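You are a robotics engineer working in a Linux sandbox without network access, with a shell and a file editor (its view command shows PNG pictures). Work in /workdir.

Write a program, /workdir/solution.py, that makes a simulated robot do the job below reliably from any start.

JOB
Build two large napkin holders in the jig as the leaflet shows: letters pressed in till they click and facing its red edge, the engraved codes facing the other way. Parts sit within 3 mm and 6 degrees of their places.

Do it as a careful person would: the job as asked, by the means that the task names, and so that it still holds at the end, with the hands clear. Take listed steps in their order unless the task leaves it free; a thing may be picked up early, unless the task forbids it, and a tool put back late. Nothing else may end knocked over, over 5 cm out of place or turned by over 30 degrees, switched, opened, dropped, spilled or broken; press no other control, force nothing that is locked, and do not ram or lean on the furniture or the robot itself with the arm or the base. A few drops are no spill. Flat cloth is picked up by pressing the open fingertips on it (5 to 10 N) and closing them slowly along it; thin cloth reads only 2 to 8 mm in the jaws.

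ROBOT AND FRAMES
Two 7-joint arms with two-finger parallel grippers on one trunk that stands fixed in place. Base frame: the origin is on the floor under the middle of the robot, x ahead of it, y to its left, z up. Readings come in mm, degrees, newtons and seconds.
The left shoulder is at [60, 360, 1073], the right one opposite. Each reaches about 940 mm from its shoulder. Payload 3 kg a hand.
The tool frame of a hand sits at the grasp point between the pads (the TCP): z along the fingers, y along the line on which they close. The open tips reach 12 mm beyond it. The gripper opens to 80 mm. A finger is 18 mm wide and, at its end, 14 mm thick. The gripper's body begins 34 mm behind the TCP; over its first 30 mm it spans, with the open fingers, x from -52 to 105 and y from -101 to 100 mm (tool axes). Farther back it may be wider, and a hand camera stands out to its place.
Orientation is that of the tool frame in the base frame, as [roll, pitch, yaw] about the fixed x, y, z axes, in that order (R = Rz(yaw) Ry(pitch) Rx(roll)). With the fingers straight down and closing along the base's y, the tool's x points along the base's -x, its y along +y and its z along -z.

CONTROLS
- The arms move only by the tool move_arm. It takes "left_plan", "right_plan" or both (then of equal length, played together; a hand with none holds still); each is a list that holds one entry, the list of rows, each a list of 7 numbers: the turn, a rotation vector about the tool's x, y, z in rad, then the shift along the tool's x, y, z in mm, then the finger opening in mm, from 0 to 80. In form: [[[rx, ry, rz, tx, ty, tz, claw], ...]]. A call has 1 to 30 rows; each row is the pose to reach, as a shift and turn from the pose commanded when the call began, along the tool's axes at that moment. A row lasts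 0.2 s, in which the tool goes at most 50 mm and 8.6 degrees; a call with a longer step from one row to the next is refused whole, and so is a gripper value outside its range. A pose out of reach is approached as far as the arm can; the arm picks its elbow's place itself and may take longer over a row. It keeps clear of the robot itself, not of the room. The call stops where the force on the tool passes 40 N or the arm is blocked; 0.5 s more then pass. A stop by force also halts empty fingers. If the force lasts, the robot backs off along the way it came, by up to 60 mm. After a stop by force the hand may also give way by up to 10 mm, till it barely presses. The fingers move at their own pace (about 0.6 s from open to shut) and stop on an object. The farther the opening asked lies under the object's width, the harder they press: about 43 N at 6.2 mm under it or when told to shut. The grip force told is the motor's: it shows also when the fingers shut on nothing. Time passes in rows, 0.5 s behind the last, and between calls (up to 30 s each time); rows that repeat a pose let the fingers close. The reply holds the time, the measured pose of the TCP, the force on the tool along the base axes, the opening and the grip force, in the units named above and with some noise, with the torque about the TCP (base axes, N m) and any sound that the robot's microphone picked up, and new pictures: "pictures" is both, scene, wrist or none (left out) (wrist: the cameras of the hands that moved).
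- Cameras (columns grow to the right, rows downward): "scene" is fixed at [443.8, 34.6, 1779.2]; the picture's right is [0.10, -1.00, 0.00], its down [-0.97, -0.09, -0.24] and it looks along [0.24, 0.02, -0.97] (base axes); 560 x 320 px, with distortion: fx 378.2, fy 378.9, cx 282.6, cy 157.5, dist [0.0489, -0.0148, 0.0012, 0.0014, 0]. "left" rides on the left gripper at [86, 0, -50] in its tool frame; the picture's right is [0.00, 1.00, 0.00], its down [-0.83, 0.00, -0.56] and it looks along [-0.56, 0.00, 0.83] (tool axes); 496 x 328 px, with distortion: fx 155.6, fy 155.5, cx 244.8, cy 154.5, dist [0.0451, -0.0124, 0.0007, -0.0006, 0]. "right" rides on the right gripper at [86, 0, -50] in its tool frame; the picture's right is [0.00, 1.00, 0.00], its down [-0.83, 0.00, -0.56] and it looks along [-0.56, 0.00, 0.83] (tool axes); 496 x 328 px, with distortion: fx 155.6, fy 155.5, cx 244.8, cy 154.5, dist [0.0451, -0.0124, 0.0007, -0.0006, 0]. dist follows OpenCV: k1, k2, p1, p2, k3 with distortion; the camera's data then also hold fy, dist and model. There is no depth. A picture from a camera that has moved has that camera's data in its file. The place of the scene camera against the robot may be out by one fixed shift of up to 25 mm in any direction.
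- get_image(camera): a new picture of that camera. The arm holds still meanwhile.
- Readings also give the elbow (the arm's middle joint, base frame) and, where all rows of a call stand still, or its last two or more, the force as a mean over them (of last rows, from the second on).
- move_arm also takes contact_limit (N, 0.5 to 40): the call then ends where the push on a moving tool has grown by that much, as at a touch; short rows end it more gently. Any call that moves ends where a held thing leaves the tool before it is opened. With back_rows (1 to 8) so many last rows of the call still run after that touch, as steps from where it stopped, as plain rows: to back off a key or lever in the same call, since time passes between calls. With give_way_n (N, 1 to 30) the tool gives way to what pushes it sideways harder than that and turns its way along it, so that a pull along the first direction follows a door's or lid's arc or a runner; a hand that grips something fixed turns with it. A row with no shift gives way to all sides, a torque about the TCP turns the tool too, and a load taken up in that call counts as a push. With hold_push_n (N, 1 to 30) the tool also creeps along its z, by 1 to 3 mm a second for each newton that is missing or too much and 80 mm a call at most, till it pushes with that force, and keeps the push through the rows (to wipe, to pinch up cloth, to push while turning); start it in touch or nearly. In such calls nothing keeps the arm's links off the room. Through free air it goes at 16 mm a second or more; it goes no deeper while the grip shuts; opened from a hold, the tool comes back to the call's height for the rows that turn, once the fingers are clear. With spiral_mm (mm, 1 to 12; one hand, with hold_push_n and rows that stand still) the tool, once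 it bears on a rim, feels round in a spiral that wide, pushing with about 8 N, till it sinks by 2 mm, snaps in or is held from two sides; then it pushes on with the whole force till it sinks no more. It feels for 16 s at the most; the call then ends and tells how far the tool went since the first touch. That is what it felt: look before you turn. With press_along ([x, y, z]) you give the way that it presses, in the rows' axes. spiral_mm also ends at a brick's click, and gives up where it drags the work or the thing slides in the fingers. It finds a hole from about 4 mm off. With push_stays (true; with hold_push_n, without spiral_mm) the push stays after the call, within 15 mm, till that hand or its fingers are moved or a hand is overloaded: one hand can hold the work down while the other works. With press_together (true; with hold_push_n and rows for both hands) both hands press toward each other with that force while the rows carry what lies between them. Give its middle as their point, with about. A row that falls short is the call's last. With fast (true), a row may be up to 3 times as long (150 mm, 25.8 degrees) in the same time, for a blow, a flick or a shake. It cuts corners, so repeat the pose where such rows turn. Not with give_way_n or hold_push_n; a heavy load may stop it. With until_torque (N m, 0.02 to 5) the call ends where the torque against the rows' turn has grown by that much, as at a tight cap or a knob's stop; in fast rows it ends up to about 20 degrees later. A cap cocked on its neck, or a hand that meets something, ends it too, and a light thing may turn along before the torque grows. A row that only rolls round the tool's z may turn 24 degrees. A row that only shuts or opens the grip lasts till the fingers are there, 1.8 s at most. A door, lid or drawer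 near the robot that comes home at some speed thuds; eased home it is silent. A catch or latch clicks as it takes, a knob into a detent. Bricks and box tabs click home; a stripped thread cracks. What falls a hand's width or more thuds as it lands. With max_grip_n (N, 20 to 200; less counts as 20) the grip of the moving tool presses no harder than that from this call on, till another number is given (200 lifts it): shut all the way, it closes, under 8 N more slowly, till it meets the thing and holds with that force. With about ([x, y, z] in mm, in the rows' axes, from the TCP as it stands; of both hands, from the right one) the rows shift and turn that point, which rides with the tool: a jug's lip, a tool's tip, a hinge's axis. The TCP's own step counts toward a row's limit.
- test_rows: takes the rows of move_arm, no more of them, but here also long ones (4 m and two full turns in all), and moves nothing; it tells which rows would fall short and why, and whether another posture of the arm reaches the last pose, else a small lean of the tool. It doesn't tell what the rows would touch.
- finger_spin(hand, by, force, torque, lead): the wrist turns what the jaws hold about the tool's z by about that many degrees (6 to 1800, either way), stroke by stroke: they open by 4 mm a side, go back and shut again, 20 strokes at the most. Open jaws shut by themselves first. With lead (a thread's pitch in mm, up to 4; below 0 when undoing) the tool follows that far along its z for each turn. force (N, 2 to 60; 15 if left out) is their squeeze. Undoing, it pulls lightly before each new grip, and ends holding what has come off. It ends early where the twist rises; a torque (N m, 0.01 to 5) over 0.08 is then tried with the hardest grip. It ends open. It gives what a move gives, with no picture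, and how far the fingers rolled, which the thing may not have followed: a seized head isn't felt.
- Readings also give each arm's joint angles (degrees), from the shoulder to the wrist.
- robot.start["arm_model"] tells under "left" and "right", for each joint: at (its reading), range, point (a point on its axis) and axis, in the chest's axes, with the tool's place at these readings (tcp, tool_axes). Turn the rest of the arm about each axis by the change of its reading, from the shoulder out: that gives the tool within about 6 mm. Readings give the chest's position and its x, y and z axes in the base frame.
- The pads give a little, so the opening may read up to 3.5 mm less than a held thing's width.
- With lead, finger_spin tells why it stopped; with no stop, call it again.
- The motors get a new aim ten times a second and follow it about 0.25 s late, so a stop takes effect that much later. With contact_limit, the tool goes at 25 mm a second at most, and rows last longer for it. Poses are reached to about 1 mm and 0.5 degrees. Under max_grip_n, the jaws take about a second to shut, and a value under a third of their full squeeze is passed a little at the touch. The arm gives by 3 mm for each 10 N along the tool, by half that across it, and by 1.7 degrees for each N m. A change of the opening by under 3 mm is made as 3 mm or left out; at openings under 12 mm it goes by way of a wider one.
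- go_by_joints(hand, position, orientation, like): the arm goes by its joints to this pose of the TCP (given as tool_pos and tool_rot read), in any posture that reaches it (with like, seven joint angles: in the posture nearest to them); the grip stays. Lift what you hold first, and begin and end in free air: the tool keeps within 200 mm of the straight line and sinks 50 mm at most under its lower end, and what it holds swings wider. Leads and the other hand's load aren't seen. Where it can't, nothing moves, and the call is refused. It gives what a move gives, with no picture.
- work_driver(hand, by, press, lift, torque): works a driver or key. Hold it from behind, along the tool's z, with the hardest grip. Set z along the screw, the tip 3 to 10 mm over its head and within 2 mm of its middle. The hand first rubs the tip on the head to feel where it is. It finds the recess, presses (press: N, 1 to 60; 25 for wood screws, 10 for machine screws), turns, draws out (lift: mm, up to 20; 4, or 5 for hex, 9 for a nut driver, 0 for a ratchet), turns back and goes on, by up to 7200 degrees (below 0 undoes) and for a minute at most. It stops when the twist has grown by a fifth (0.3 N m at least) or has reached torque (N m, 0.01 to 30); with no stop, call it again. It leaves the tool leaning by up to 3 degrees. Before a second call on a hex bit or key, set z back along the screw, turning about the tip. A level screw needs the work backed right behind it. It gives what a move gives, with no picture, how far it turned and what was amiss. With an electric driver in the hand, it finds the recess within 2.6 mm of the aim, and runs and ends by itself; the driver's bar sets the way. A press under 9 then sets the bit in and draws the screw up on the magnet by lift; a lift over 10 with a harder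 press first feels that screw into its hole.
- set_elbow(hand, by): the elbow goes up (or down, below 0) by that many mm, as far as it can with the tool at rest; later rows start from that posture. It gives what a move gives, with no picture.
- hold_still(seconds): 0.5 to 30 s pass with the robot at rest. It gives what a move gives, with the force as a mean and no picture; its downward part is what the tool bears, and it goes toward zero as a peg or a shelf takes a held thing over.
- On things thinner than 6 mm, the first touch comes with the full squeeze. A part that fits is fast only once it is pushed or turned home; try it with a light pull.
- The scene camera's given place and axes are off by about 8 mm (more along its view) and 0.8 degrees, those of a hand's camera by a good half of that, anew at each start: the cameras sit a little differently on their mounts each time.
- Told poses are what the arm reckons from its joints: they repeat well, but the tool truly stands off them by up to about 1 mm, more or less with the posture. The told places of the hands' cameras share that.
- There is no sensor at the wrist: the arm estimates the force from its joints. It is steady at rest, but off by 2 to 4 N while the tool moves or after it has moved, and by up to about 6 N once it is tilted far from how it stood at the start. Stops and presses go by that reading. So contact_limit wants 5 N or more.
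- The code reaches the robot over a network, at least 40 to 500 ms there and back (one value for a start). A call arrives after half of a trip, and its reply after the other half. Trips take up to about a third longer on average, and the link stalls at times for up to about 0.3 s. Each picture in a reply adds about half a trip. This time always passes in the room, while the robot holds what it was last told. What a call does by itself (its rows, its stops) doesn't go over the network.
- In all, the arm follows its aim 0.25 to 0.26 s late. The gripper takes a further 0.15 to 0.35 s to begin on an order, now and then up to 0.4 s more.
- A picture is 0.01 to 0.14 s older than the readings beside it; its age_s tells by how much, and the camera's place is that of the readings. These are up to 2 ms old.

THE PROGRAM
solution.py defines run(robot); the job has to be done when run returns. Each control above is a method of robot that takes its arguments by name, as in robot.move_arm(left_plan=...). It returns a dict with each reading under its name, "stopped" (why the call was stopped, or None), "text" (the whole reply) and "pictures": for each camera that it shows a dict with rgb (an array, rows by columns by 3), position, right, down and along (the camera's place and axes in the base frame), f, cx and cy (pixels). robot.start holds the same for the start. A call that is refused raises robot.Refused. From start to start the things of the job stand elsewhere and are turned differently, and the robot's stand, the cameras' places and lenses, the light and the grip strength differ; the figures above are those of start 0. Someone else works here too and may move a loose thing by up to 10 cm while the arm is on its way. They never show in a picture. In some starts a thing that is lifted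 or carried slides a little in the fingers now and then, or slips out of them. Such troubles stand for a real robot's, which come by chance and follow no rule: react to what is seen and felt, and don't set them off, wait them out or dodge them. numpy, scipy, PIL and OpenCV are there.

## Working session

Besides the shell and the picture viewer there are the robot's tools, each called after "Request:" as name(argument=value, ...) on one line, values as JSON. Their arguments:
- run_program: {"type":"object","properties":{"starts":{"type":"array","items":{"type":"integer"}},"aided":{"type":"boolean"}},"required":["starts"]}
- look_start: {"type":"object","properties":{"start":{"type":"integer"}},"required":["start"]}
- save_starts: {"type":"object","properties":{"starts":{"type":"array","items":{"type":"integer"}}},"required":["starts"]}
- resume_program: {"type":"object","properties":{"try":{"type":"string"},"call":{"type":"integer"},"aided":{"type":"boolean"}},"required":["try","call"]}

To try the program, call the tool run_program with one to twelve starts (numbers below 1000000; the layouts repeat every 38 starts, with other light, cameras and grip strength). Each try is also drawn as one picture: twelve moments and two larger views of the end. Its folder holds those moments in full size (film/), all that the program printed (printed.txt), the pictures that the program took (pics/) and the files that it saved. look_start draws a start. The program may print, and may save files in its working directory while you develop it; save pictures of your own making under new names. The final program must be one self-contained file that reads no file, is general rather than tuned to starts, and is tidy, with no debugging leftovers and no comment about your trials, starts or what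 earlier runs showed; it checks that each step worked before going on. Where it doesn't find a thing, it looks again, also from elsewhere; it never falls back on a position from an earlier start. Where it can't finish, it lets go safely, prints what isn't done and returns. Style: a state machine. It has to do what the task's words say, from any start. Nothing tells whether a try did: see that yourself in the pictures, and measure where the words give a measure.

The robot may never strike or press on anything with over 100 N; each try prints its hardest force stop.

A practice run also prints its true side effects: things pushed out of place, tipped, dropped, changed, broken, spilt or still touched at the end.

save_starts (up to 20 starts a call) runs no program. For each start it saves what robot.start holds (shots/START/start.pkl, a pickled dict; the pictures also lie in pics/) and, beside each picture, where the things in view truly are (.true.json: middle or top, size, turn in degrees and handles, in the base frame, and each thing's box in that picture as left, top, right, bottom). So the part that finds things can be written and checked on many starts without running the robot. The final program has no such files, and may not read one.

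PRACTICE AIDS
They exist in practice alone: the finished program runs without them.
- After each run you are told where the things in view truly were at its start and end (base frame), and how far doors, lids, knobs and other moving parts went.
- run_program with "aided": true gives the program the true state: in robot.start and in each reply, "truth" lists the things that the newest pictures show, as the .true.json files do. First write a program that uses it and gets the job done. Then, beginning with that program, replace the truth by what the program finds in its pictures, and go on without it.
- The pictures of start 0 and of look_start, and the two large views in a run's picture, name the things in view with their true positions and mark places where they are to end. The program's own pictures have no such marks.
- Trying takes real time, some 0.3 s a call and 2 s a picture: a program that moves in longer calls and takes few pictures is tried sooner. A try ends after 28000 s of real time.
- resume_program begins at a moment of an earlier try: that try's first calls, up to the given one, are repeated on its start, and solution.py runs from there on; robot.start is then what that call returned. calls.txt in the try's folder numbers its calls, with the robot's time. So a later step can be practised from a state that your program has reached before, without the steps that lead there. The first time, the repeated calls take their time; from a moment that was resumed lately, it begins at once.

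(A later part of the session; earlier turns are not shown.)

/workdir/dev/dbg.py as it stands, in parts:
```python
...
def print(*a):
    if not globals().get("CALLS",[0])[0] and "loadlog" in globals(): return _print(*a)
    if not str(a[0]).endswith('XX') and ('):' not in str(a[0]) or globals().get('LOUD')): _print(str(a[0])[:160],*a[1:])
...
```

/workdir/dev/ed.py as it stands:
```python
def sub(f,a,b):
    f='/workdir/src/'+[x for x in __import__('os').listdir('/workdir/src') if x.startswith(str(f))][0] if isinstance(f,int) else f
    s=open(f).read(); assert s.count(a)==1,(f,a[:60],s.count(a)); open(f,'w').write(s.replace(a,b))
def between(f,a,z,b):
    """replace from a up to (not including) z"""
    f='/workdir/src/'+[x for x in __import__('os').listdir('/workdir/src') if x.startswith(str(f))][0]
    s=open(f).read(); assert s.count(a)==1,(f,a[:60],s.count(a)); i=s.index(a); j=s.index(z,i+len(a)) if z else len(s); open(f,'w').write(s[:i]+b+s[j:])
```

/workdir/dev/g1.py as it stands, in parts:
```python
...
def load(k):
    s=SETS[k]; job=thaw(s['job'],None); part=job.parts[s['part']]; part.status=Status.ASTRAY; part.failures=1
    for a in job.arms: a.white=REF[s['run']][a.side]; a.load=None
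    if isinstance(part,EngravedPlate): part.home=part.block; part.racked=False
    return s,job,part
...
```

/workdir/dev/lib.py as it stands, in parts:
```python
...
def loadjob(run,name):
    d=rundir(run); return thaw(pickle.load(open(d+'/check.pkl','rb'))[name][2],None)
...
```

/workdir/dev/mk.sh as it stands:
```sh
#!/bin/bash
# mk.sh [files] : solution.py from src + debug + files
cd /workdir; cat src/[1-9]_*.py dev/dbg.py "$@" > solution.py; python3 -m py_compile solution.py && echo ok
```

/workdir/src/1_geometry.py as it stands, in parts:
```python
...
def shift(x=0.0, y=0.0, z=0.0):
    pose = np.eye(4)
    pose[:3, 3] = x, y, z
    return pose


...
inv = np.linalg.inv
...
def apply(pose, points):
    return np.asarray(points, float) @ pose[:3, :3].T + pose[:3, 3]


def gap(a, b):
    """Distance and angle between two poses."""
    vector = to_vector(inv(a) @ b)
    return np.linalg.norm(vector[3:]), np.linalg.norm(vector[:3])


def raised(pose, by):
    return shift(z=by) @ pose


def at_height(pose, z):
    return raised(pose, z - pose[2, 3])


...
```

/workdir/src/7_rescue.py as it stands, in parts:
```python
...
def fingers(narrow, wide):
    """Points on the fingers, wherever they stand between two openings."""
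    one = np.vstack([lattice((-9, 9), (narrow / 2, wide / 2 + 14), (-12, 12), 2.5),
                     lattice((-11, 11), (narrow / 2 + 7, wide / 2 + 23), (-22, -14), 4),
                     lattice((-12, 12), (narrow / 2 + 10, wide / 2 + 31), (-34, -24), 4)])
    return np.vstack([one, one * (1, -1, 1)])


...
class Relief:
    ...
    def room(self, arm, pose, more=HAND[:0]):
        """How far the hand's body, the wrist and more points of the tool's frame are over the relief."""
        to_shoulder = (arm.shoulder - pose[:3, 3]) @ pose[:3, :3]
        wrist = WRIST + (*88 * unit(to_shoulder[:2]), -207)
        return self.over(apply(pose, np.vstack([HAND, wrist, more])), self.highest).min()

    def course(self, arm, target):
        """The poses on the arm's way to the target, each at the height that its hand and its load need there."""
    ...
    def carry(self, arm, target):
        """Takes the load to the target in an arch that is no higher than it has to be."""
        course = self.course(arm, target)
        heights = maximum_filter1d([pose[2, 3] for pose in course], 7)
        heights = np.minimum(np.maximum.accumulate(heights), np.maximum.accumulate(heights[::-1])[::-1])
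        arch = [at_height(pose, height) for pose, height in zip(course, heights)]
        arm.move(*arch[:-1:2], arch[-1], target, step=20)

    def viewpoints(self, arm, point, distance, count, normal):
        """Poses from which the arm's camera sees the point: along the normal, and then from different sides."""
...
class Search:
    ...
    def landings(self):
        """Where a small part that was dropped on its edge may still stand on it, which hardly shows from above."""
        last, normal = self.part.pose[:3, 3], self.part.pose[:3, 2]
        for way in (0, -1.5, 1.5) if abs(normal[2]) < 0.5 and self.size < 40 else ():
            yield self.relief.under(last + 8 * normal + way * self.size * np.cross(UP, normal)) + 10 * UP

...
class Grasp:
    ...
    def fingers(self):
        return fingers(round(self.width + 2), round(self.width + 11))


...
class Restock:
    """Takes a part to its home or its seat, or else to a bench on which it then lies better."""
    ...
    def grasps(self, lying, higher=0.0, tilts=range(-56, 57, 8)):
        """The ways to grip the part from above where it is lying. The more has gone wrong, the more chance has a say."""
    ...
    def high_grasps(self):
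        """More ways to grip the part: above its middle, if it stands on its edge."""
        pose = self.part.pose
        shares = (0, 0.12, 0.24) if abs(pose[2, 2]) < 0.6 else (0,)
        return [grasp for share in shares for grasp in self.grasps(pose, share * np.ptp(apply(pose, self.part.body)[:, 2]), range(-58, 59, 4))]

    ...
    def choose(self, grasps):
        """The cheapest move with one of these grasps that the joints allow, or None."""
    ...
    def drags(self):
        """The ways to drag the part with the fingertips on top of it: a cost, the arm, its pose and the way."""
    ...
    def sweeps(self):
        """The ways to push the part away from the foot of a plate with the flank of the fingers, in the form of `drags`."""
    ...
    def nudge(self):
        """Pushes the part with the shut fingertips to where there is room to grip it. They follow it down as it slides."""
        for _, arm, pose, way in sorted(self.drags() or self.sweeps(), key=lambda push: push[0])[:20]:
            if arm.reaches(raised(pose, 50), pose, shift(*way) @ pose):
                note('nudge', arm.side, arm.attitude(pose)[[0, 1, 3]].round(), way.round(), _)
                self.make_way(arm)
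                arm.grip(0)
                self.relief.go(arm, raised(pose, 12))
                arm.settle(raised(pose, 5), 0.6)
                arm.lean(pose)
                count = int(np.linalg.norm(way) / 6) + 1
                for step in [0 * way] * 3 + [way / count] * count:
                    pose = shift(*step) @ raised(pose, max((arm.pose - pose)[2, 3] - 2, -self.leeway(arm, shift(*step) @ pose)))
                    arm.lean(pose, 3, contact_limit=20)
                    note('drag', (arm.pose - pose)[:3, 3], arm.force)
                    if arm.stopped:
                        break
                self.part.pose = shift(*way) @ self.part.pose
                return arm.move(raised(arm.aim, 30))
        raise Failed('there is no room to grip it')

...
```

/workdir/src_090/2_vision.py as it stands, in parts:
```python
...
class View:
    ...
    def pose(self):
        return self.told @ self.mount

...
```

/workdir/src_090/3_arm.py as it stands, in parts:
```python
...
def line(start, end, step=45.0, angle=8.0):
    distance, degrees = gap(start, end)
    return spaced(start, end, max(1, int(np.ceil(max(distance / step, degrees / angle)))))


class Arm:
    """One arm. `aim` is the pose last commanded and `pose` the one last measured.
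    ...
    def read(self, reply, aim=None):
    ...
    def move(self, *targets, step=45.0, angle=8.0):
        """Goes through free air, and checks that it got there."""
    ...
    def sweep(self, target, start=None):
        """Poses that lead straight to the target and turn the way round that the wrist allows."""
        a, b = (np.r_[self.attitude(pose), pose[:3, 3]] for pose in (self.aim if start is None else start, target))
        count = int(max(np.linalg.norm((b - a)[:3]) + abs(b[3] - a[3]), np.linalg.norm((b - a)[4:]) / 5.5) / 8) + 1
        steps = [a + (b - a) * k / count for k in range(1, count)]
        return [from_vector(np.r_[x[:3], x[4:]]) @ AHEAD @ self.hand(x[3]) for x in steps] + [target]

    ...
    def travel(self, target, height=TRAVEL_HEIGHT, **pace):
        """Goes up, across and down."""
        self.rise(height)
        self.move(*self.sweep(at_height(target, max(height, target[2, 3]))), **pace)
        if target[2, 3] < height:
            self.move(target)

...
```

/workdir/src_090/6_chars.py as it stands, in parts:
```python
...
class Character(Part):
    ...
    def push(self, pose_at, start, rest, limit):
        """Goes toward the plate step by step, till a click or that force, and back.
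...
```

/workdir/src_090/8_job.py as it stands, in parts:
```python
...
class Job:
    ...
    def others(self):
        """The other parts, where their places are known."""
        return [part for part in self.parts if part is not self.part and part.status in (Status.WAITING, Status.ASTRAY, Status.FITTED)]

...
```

```bash
cd /workdir && cat > dev/c1.py <<'EOF'
exec(open('/workdir/dev/lib.py').read())
Arm.reaches=lambda self,*t: True
for a in sys.argv[1:]:
    run,name=a.split('/'); job=loadjob(run,name); part=job.part
    r=Restock(part,job.kits,job.others()); m=r.choose(r.grasps(part.pose)) or r.choose(r.high_grasps())
    if not m: print(a,'none'); continue
    arm=m.grasp.arm; arm.aim=raised(m.grasp.tool,16); arm.load=part; arm.held=m.grasp.held; arm.opening=m.grasp.width
    J=inv(job.kits[0].jig)
    def mv(*t,**k):
        print(a,arm.side,len([p for x,y in zip((arm.aim,)+t,t) for p in line(x,y,20,8)]),'rows:',' '.join('(%.0f %.0f|%.0f)'%tuple(apply(J,(p@arm.held)[:3,3])) for p in t))
    arm.move=mv
    r.relief.carry(arm,raised(m.tool,25 if m.entry else 14))
EOF
python3 dev/c1.py 093_start42/RESTOCK:left_last_8 093_start42/RESTOCK:left_5 093_start42/RESTOCK:left_5+ 093_start42/RESTOCK:left_first_8+ 093_start42/RESTOCK:left_drilled_plate++ 093_start42/RESTOCK:left_drilled_plate+ 093_start42/RESTOCK:left_drilled_plate; grep -n "RESTOCK" runs/091_start38/notes.txt | tail -3
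```

```text
093_start42/RESTOCK:left_last_8 left 29 rows: (-135 -51|84) (-139 -58|84) (-142 -64|84) (-145 -71|77) (-148 -77|71) (-152 -84|57) (-155 -91|46) (-158 -97|43) (-162 -104|43) (-165 -111|43) (-168 -117|43) (-172 -124|42) (-175 -131|41) (-178 -137|41) (-182 -144|31) (-185 -151|31) (-188 -157|30) (-192 -164|30) (-195 -171|30) (-199 -177|30) (-202 -184|30) (-205 -191|29) (-209 -197|28) (-212 -204|27) (-216 -210|18) (-219 -217|18) (-219 -217|17)
093_start42/RESTOCK:left_5 right 20 rows: (-94 -47|57) (-89 -59|57) (-83 -70|41) (-77 -82|41) (-71 -93|41) (-65 -105|41) (-59 -116|41) (-53 -128|42) (-47 -139|42) (-41 -150|42) (-35 -162|42) (-29 -173|42) (-24 -184|41) (-18 -196|32) (-12 -207|32) (-6 -218|32) (0 -229|21) (0 -229|20)
093_start42/RESTOCK:left_5+ left 14 rows: (6 -221|20) (-8 -219|30) (-21 -217|35) (-35 -215|35) (-48 -213|35) (-62 -211|35) (-75 -209|35) (-89 -207|33) (-103 -205|31) (-116 -203|31) (-130 -201|31) (-143 -199|31) (-157 -198|31) (-157 -198|26)
093_start42/RESTOCK:left_first_8+ left 15 rows: (-127 -70|22) (-125 -79|36) (-123 -89|35) (-121 -99|35) (-120 -109|35) (-118 -118|35) (-116 -128|35) (-115 -138|35) (-113 -148|33) (-111 -158|32) (-110 -168|32) (-108 -178|32) (-107 -188|31) (-105 -197|31) (-105 -198|26)
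093_start42/RESTOCK:left_drilled_plate++ right 17 rows: (96 -11|26) (94 -11|26) (92 -12|26) (90 -12|26) (88 -13|26) (87 -14|26) (85 -14|26) (83 -15|26) (81 -15|26) (79 -16|26) (79 -16|160)
093_start42/RESTOCK:left_drilled_plate+ right 8 rows: (187 -24|25) (172 -21|27) (157 -19|28) (142 -17|28) (126 -15|27) (111 -13|30) (96 -12|32) (96 -12|30)
093_start42/RESTOCK:left_drilled_plate none
269:[1598,259] == RESTOCK:right_K+ 2506
395:[1879,304] == RESTOCK:right_N+ 3060
558:[2647,437] == RESTOCK:right_5 4260
```

```bash
cd /workdir && cat > /tmp/e1.py <<'EOF'
exec(open('/workdir/dev/ed.py').read())
between(7,"    def course(self, arm, target):","    def viewpoints(",'''    def course(self, arm, target):
        """The poses on the arm's straight way to the target, and the heights that its hand and its load need there."""
        more = fingers(round(arm.opening), round(arm.opening))
        if arm.load:
            more = np.vstack([more, apply(arm.held, arm.load.body)])
        path = [arm.aim] + arm.sweep(target)
        path = path[:1] + [pose for a, b in zip(path, path[1:]) for pose in line(a, b, 8, 4)]
        return path, [pose[2, 3] + 14 - self.room(arm, pose, more) for pose in path]

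    def go(self, arm, target, least=0.0):
        """Takes the arm up, across and down to the target, at that height at least."""
        arm.travel(target, max(least, *self.course(arm, target)[1]))

    def carry(self, arm, target):
        """Takes the load to the target in an arch that is no higher than it has to be."""
        path, heights = self.course(arm, target)
        heights = np.maximum(maximum_filter1d(heights, 7), [pose[2, 3] for pose in path])
        heights = np.minimum(np.maximum.accumulate(heights), np.maximum.accumulate(heights[::-1])[::-1])
        arch = [at_height(pose, height) for pose, height in zip(path, heights)]
        arm.move(*arch[:-1:2], arch[-1], target, step=20, angle=6)

''')
EOF
python3 /tmp/e1.py; python3 dev/c1.py 093_start42/RESTOCK:left_last_8  093_start42/RESTOCK:left_drilled_plate++ 091_start38/RESTOCK:right_5; sed -n 1,60p runs/093_start48/notes.txt | grep -n -B6 -A6 "\[29[01]," | cut -c1-200; grep -n -B12 -A8 "^\[291," runs/093_start48/notes.txt | cut -c1-220
```

```text
093_start42/RESTOCK:left_last_8 left 29 rows: (-135 -51|84) (-139 -58|84) (-142 -64|84) (-145 -71|77) (-148 -77|71) (-152 -84|57) (-155 -91|46) (-158 -97|43) (-162 -104|43) (-165 -111|43) (-168 -117|43) (-172 -124|42) (-175 -131|41) (-178 -137|41) (-182 -144|31) (-185 -151|31) (-188 -157|30) (-192 -164|30) (-195 -171|30) (-199 -177|30) (-202 -184|30) (-205 -191|29) (-209 -197|28) (-212 -204|27) (-216 -210|18) (-219 -217|18) (-219 -217|17)
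093_start42/RESTOCK:left_drilled_plate++ right 11 rows: (96 -11|29) (94 -11|44) (92 -12|58) (90 -12|73) (88 -13|87) (87 -14|102) (85 -14|116) (83 -15|131) (81 -15|145) (79 -16|160) (79 -16|160)
091_start38/RESTOCK:right_5 left 14 rows: (100 -84|26) (105 -93|28) (110 -103|31) (115 -112|31) (119 -121|31) (124 -131|31) (129 -140|31) (134 -150|31) (138 -159|31) (143 -169|31) (148 -178|31) (152 -187|31) (157 -197|31) (157 -197|27)
50-[215,40] == SEARCH:left_drilled_plate 421
51-[238,44] lead [218. -34.  -2.] 0.91
52-[256,47] examine left drilled plate [-73.78 -41.79 -31.92  23.41   2.36 -90.73] 0.15 3
53-[274,50] examine left drilled plate [-76.16 -36.45 -26.83 144.43  -0.07  90.08] 0.58 6
54-[274,50] == RESTOCK:left_drilled_plate 508
55-[277,50] joints right [  36.   -1.  -20.  129.   -0.   52. -119.] 3.0
56-[279,50] nudge right [  3.  -2. 120.] [ 13. -22.   0.] 13.93
57-[286,50] drag [0.53 0.53 2.1 ] [-1.   0.6  1.2]
58-[287,50] drag [0.03 0.73 2.  ] [-2.1  1.5  3.2]
59-[288,50] drag [-0.27  0.83  2.1 ] [-3.1  1.4  4.1]
60-[289,50] drag [-0.67  3.86  2.5 ] [-4.   7.   4.3]
61-[290,50] drag [-1.67  7.69  2.3 ] [-9.7 13.1  4. ]
62:[291,50]   ! move_arm stopped in row 3 (right hand): the force on the tool passed its limit at 40 N (the readings are from after the stop); the commanded pose is now the measured one
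63:[291,50] drag [-0.77  7.72  4.8 ] [-1.3  0.6  0.7]
64-[292,50] == SEARCH:left_drilled_plate+ 552
65-[295,50] joints right [  40.   -1.  -24.  129.   -0.   52. -119.] 2.8
66-[298,50] joints left [  26.   -1.  -10.  129.   -0.   52. -119.] 1.4
67-[322,54] lead [251. -19.  -2.] 1.42
68-[341,57] examine left drilled plate [ 74.72 -30.29  14.76 141.29  -0.1   90.02] 0.97 3
69-[341,57] == RESTOCK:left_drilled_plate+ 629
70-[344,57] joints right [  33.   -1.  -17.  129.   -0.   52. -119.] 3.9
71-[346,57] move right 27.00 3.04 33.95 [-16.   0.  90.] [  0.  -4. 180.] [ 95.  -5.  26. -19.   0.   0.] False
```

```bash
cd /workdir && for s in 38 44 47 49; do echo "## $s"; awk '/INJECT.*last 8/{f=1} f' runs/093_start$s/notes.txt | grep -v "joints\|drag" | cut -c1-170 | head -44; done; ls runs/093_start44
```

```text
## 38
[1299,169] INJECT left last 8 16.51
[1302,170] FELL [('eight', array([-23., -25.,  37.]), -90.0, 90), (' five', array([ -1., -25.,  37.]), -90.0, 90), ('eight', array([  1., -38.,  11.]), 94.0, 90)]
[1303,170] FAILED INSTALL left last 8 dropped
[1303,170] == RECOVER:left_last_8 2473
[1308,170] end []
[1321,170] == SEARCH:left_last_8 2508
[1337,174] lead [-106.    -22.    119.58] 0.19
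[1349,177] examine left last 8  0 None
[1349,177] lead [ 11.   -16.     6.08] 0.16
[1366,180] examine left last 8 [ 65.66 169.75  -8.41  39.5  -61.56 -18.53] 0.00 3
[1366,180] lead [170.   -22.     6.08] 0.14
[1385,183] examine left last 8 [225.81 170.88  -9.31  58.96  -3.57  79.83] 0.01 2
[1385,183] lead [170.    20.     6.08] 0.12
[1403,186] examine left last 8 [215.85 233.99  -6.35 -27.09 -73.22 -63.76] 0.00 1
[1421,189] examine left last 8 [ -40.58  154.5    -0.99 -154.44  -86.53 -111.42] 0.76 2
[1421,189] == RESTOCK:left_last_8 2656
[1426,189] nudge right [ -8. -47.  10.] [-20.  36.   0.] 28.48
[1443,189] == SEARCH:left_last_8+ 2707
[1467,192] examine left last 8 [-73.78 140.19   0.55 -11.39  76.98 -86.16] 0.00 3
[1484,196] lead [-142.    -22.    119.58] 0.24
[1496,199] examine left last 8  0 None
[1496,199] lead [ 11.   -28.     6.08] 0.15
[1513,202] examine left last 8 [ 74.93 162.17  -4.45  36.13  75.37 -53.9 ] 0.00 2
[1513,202] lead [-223.   26.   -2.] 0.14
[1531,205] examine left last 8  0 None
[1531,205] lead [-310.  -31.   -2.] 0.10
[1550,208] examine left last 8 [-281.12  176.77   -7.21    3.91    2.3   -93.72] 0.00 3
[1566,211] examine left last 8  0 None
[1583,214] examine left last 8  0 None
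[1599,217] examine left last 8 [ -50.89  155.16   -1.28 -106.43  -87.76 -161.34] 0.64 2
[1599,217] == RESTOCK:left_last_8+ 2935
[1604,217] nudge left [  6. -35.  10.] [-20. -36.   0.] 37.85
[1621,217] == SEARCH:left_last_8++ 2980
[1644,220] examine left last 8 [  0.21 154.09  11.48   1.1   31.04  91.03] 0.13 3
[1660,224] lead [-106.    -22.    119.58] 0.22
[1672,227] examine left last 8  0 None
[1672,227] lead [11.   17.    6.08] 0.17
[1689,230] examine left last 8 [  65.56  180.37   -0.46  105.44  -80.09 -108.16] 0.13 1
[1689,230] lead [-211.   26.   -2.] 0.16
[1706,233] examine left last 8  0 None
[1706,233] lead [-154.    -22.    119.58] 0.13
[1720,236] examine left last 8  0 None
[1737,239] examine left last 8  0 None
[1756,242] examine left last 8 [-58.11 155.52   2.17  37.37  -8.28 139.89] 0.00 3
## 44
[1057,148] INJECT right last 8 15.29
[1060,149] FELL [('eight', array([ 19., -37.,  14.]), -87.0, 90), (' five', array([ -0., -27.,  36.]), -90.0, 91), ('eight', array([-23., -27.,  36.]), -90.0, 91)]
[1061,149] FAILED INSTALL right last 8 dropped
[1061,149] == RECOVER:right_last_8 2176
[1066,149] end []
[1079,149] == SEARCH:right_last_8 2215
[1095,153] lead [ 26.   -31.    12.39] 0.42
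[1111,156] examine right last 8 [ -33.78  171.67  -12.49  -77.75   22.96 -107.57] 0.25 2
[1129,159] examine right last 8 [ -32.77  174.    -14.97 -177.56  -17.41 -177.54] 0.11 6
[1129,159] lead [251. -28.  -2.] 0.37
[1147,162] examine right last 8 [215.75 171.06  -8.56 -10.05 -13.35  90.69] 0.00 3
[1147,162] lead [ 341.   -190.     12.89] 0.32
[1166,165] examine right last 8 [280.97  -2.97 -18.92  -0.64  27.75 -89.73] 0.00 3
[1166,165] lead [-22. -31.  11.] 0.29
[1184,168] examine right last 8 [ -79.56  161.52   -8.82 -145.91   65.61  137.25] 0.07 2
[1200,171] examine right last 8 [ 61.39 156.14   1.46  90.69  -4.48   3.14] 0.66 3
[1200,171] == RESTOCK:right_last_8 2419
[1205,171] nudge right [  6. -35. -10.] [-20. -36.   0.] 88.21
[1222,171] == SEARCH:right_last_8+ 2470
[1245,175] lead [254. -31.  -2.] 0.47
[1262,178] examine right last 8 [203.93 174.51 -11.56  -0.41  70.32  47.16] 0.00 1
[1262,178] lead [233.   2.  -2.] 0.39
[1278,181] examine right last 8 [ 191.65  192.55  -11.86 -138.8    62.98   73.98] 0.00 1
[1278,181] lead [ 29.   -34.    12.39] 0.38
[1296,184] examine right last 8 [-33.76 165.7   -8.72 -31.38 -69.4  -64.79] 0.00 1
[1296,184] lead [ 341.   -193.     12.89] 0.35
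[1314,187] examine right last 8 [282.56   9.68 -12.91 -25.49 -68.31 -62.86] 0.34 1
[1332,190] examine right last 8 [ 279.65   -3.03  -22.13 -178.15  -13.62  -90.41] 0.00 6
[1351,193] examine right last 8 [ 96.72 144.95  10.05  64.1   10.1  -92.44] 0.02 1
[1367,196] examine right last 8 [  71.27  151.02   -4.11 -159.13  -21.71 -120.78] 0.00 3
[1385,199] examine right last 8  0 None
[1464,215] lead [ 245. -121.   -2.] 0.59
[1479,218] examine right last 8 [ 206.39   73.18  -19.46 -169.58    0.33  -91.59] 0.12 3
[1479,218] lead [245. -94.  -2.] 0.48
[1499,221] examine right last 8 [ 205.13   94.23  -27.05 -174.59   12.17   86.81] 0.00 3
[1499,221] lead [ 17. -97.  -2.] 0.37
[1516,224] examine right last 8  0 None
[1516,224] lead [290.   -88.    25.39] 0.34
[1531,227] examine right last 8 [220.8  103.1   -6.28 154.91  82.81  66.07] 0.15 3
[1548,230] examine right last 8 [ 227.83   98.95  -21.91 -155.89   -7.79  -90.42] 0.00 6
[1548,230] FAILED SEARCH right last 8 it was not found
[1548,230] == RECOVER:right_last_8+ 3026
[1553,230] == SEARCH:right_last_8++ 3042
[1569,234] lead [242.   -22.    58.69] 0.30
## 47
[886,114] INJECT left last 8 15.35
[889,115] FELL [('eight', array([-24., -25.,  36.]), -90.0, 91), (' five', array([ -1., -26.,  36.]), -90.0, 91), ('eight', array([ 35., -32.,  10.]), 102.0, 90)]
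[890,115] FAILED INSTALL left last 8 dropped
[890,115] == RECOVER:left_last_8 1858
[895,115] end []
[908,115] == SEARCH:left_last_8 1895
[928,119] lead [-55. -34.   6.] 0.16
[945,122] examine left last 8 [  -5.45  160.11   -1.57 -129.3    88.28  152.93] 0.64 2
[945,122] == RESTOCK:left_last_8 1953
[950,122] nudge left [  0. -40.   0.] [-20.  36.   0.] 39.49
[967,122] == SEARCH:left_last_8+ 2010
[990,125] examine left last 8 [ -41.41  140.03   -1.57 -129.3    88.28  152.93] 0.00 2
[1014,129] lead [-205.  -10.   -2.] 0.17
[1034,132] examine left last 8 [-122.04  171.82   -2.08   17.64   60.56   18.22] 0.14 1
[1034,132] lead [ 236. -184.   -2.] 0.14
[1056,135] examine left last 8 [ 287.85    7.93   -6.04  172.93  -85.31 -173.47] 0.00 1
[1056,135] lead [ 20.   -31.    11.26] 0.13
[1074,138] examine left last 8 [ 64.51 174.35  -5.17  70.2   11.77 -92.74] 0.10 1
[1074,138] lead [-313.  -31.   -2.] 0.13
[1096,141] examine left last 8 [-271.16  176.92   -7.33   18.78  -40.75 -103.17] 0.00 3
[1116,144] examine left last 8  0 None
[1135,147] examine left last 8  0 None
[1157,150] examine left last 8  0 None
[1237,166] lead [ 38. -79.  -2.] 0.28
[1254,169] examine left last 8  0 None
[1254,169] lead [-88.   -19.   119.41] 0.24
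[1268,172] examine left last 8  0 None
[1268,172] lead [107. -79.  -2.] 0.23
[1284,175] examine left last 8  0 None
[1284,175] lead [  95. -265.   -2.] 0.20
[1303,178] examine left last 8 [ 130.76  -85.63   -8.71 -102.19   -3.03  -83.85] 0.00 1
[1303,178] FAILED SEARCH left last 8 it was not found
[1303,178] == RECOVER:left_last_8+ 2578
[1308,178] == SEARCH:left_last_8++ 2589
[1324,181] examine left last 8 [ -41.41  140.03   -1.57 -129.3    88.28  152.93] 0.00 2
[1348,185] lead [  59. -265.   -2.] 0.15
[1365,188] examine left last 8  0 None
[1365,188] lead [-190.  -10.    6.] 0.13
[1388,191] examine left last 8 [-115.9   174.01  -12.16  178.72   -9.15 -177.37] 0.18 3
[1405,194] examine left last 8 [-115.25  174.08  -12.27  178.1    -4.46 -177.28] 0.15 6
[1405,194] lead [ 239. -199.   -2.] 0.11
[1428,197] examine left last 8 [ 287.67    9.73  -10.42  103.75  -80.66 -103.51] 0.00 1
[1428,197] lead [-64. -34.   6.] 0.10
[1446,200] examine left last 8 [  -8.72  160.14   -1.73 -127.33   87.43  153.22] 0.71 2
## 49
[769,106] INJECT right last 8 15.58
[772,107] FELL [('eight', array([  3., -36.,  10.]), 93.0, 90), (' five', array([ -0., -26.,  36.]), -90.0, 91), ('eight', array([-22., -26.,  36.]), -90.0, 91)]
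[773,107] FAILED INSTALL right last 8 dropped
[773,107] == RECOVER:right_last_8 1364
[775,107]   ! move_arm right hand out of reach, approached as far as the arm can: row 1 (row 1: joint 5 at its end (1 is at the shoulder); short by 26.0 mm and 1.0 degree
[775,107] off [-0.5  -0.16 -0.05 13.99  1.06 21.42]
[776,107]   ! move_arm right hand out of reach, approached as far as the arm can: row 1 (row 1: joint 5 at its end (1 is at the shoulder); short by 18.0 mm and 1.0 degree
[776,107] off [-0.48 -0.15 -0.    9.99  0.19 14.19]
[776,107] MOVE FAILED target [ 724.98 -216.8   791.76 -167.86  -61.14   -7.37] at [ 742.2 -216.2  793.8 -168.4  -61.    -7.3] q [ -31.7   57.6   44.7  106.3 -164.3   37.1
[776,107] FAILED RECOVER right last 8 the right arm did not get to its pose
[776,107] == RECOVER:right_last_8+ 1368
[778,107]   ! move_arm right hand out of reach, approached as far as the arm can: row 1 (row 1: joint 5 at its end (1 is at the shoulder); short by 5.0 mm and 0.0 degrees
[781,107]   ! move_arm right hand out of reach, approached as far as the arm can: row 1 (row 1: joint 5 at its end (1 is at the shoulder); short by 10.0 mm and 0.0 degree
[781,107] off [-0.69 -0.68  0.19  8.86 -0.78 11.67]
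[782,107]   ! move_arm right hand out of reach, approached as far as the arm can: row 1 (row 1: joint 5 at its end (1 is at the shoulder); short by 8.0 mm and 1.0 degrees
[782,107] off [-0.5  -0.59  0.12  5.62 -0.78  6.14]
[782,107] MOVE FAILED target [ 699.96 -216.38  793.52 -168.4   -61.     -7.3 ] at [ 708.  -215.4  795.6 -168.9  -60.4   -7.3] q [ -30.6   51.5   42.7  113.8 -163.7   39.8
[782,107] FAILED RECOVER right last 8 the right arm did not get to its pose
[782,107] == RECOVER:right_last_8++ 1374
[785,107] end []
[798,107] == SEARCH:right_last_8 1405
[814,111] lead [236.  -4.  -2.] 0.39
[830,114] examine right last 8 [193.91 207.89  -8.15 -47.7   52.5  -72.19] 0.00 1
[830,114] lead [254. -28.  -2.] 0.36
[848,117] examine right last 8 [195.36 189.35  -4.82  68.31  29.57  75.43] 0.00 1
[848,117] lead [236.  23.  -2.] 0.25
[869,120] examine right last 8 [196.41 210.36  -8.59 -32.86  38.1  -59.95] 0.00 2
[869,120] lead [341. -31.  -2.] 0.19
[887,123] examine right last 8 [301.81 161.27  -9.78 112.84   0.59   4.36] 0.00 1
[903,126] examine right last 8 [ 51.08 156.63   3.27  88.11  16.17   7.98] 0.17 3
[920,129] examine right last 8 [  44.81  156.31   -2.05 -129.99  -87.12 -136.75] 0.76 4
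[920,129] == RESTOCK:right_last_8 1580
[925,129] nudge right [ -8. -43.  10.] [-20.  36.   0.] 35.54
[942,129] == SEARCH:right_last_8+ 1632
[965,132] examine right last 8 [ 30.09 160.08 -11.55 152.22  24.14  38.35] 0.00 1
[983,136] lead [251. -28.  -2.] 0.34
[1002,139] examine right last 8 [197.1  186.07  -3.03 -63.88  39.08 -77.36] 0.00 1
[1002,139] lead [236.  -4.  -2.] 0.27
[1020,142] examine right last 8 [189.98 203.65  -3.65 -13.95  62.48 -32.99] 0.05 1
[1020,142] lead [167.   -22.   118.63] 0.21
[1034,145] examine right last 8 [114.94 199.56 114.49 -65.36  -7.63 -33.14] 0.00 1
[1034,145] lead [236.  23.  -2.] 0.19
[1053,148] examine right last 8 [191.51 198.39  -7.7  -36.82  52.42 -22.93] 0.00 1
[1072,151] examine right last 8 [  32.83  149.29    1.28 -172.42  -84.58  -90.3 ] 0.15 3
calls.txt
check.pkl
film
film.png
log.pkl
notes.txt
pics
printed.txt
solution.py
```

```bash
cd /workdir && cat > /tmp/e1.py <<'EOF'
exec(open('/workdir/dev/ed.py').read())
sub(7,"for way in (0, -1.5, 1.5) if","for way in (0, -1.5, 1.5, -3, 3) if")
sub(7,"        for _, arm, pose, way in sorted(self.drags() or self.sweeps(), key=lambda push: push[0])[:20]:",
"        drags = self.drags()\n        for _, arm, pose, way in sorted(drags or self.sweeps(), key=lambda push: push[0])[:20]:")
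sub(7,'''                count = int(np.linalg.norm(way) / 6) + 1
''','''                count, start = int(np.linalg.norm(way) / 6) + 1, arm.pose
''')
sub(7,'''                    if arm.stopped:
                        break
                self.part.pose = shift(*way) @ self.part.pose
''','''                    if arm.stopped or gap(arm.pose, pose)[0] > 6.5:
                        break
                self.part.pose = shift(*(arm.pose - start)[:2, 3] * (1 if drags else 0.3), 0) @ self.part.pose
''')
EOF
python3 /tmp/e1.py; cat dev/cap.py; dev/mk.sh dev/cap.py; grep -h "drag \[" runs/093_*/notes.txt | python3 -c "
import sys,re,numpy as np
g=[np.linalg.norm([float(x) for x in re.findall(r'\[([^\]]*)\]',l)[1].split()]) for l in sys.stdin]
print(len(g),np.round(np.percentile(g,[50,90,95,98,100]),1))"
```

```text
def cap(job,state):
    if job.robot.t>4600: raise Stop
HOOK['check']=cap
PUSHLOOK=False; TUCKLOOK=False
import warnings; warnings.filterwarnings('ignore')
ok
172 [0.5 2.2 3.2 6.1 9.3]
```

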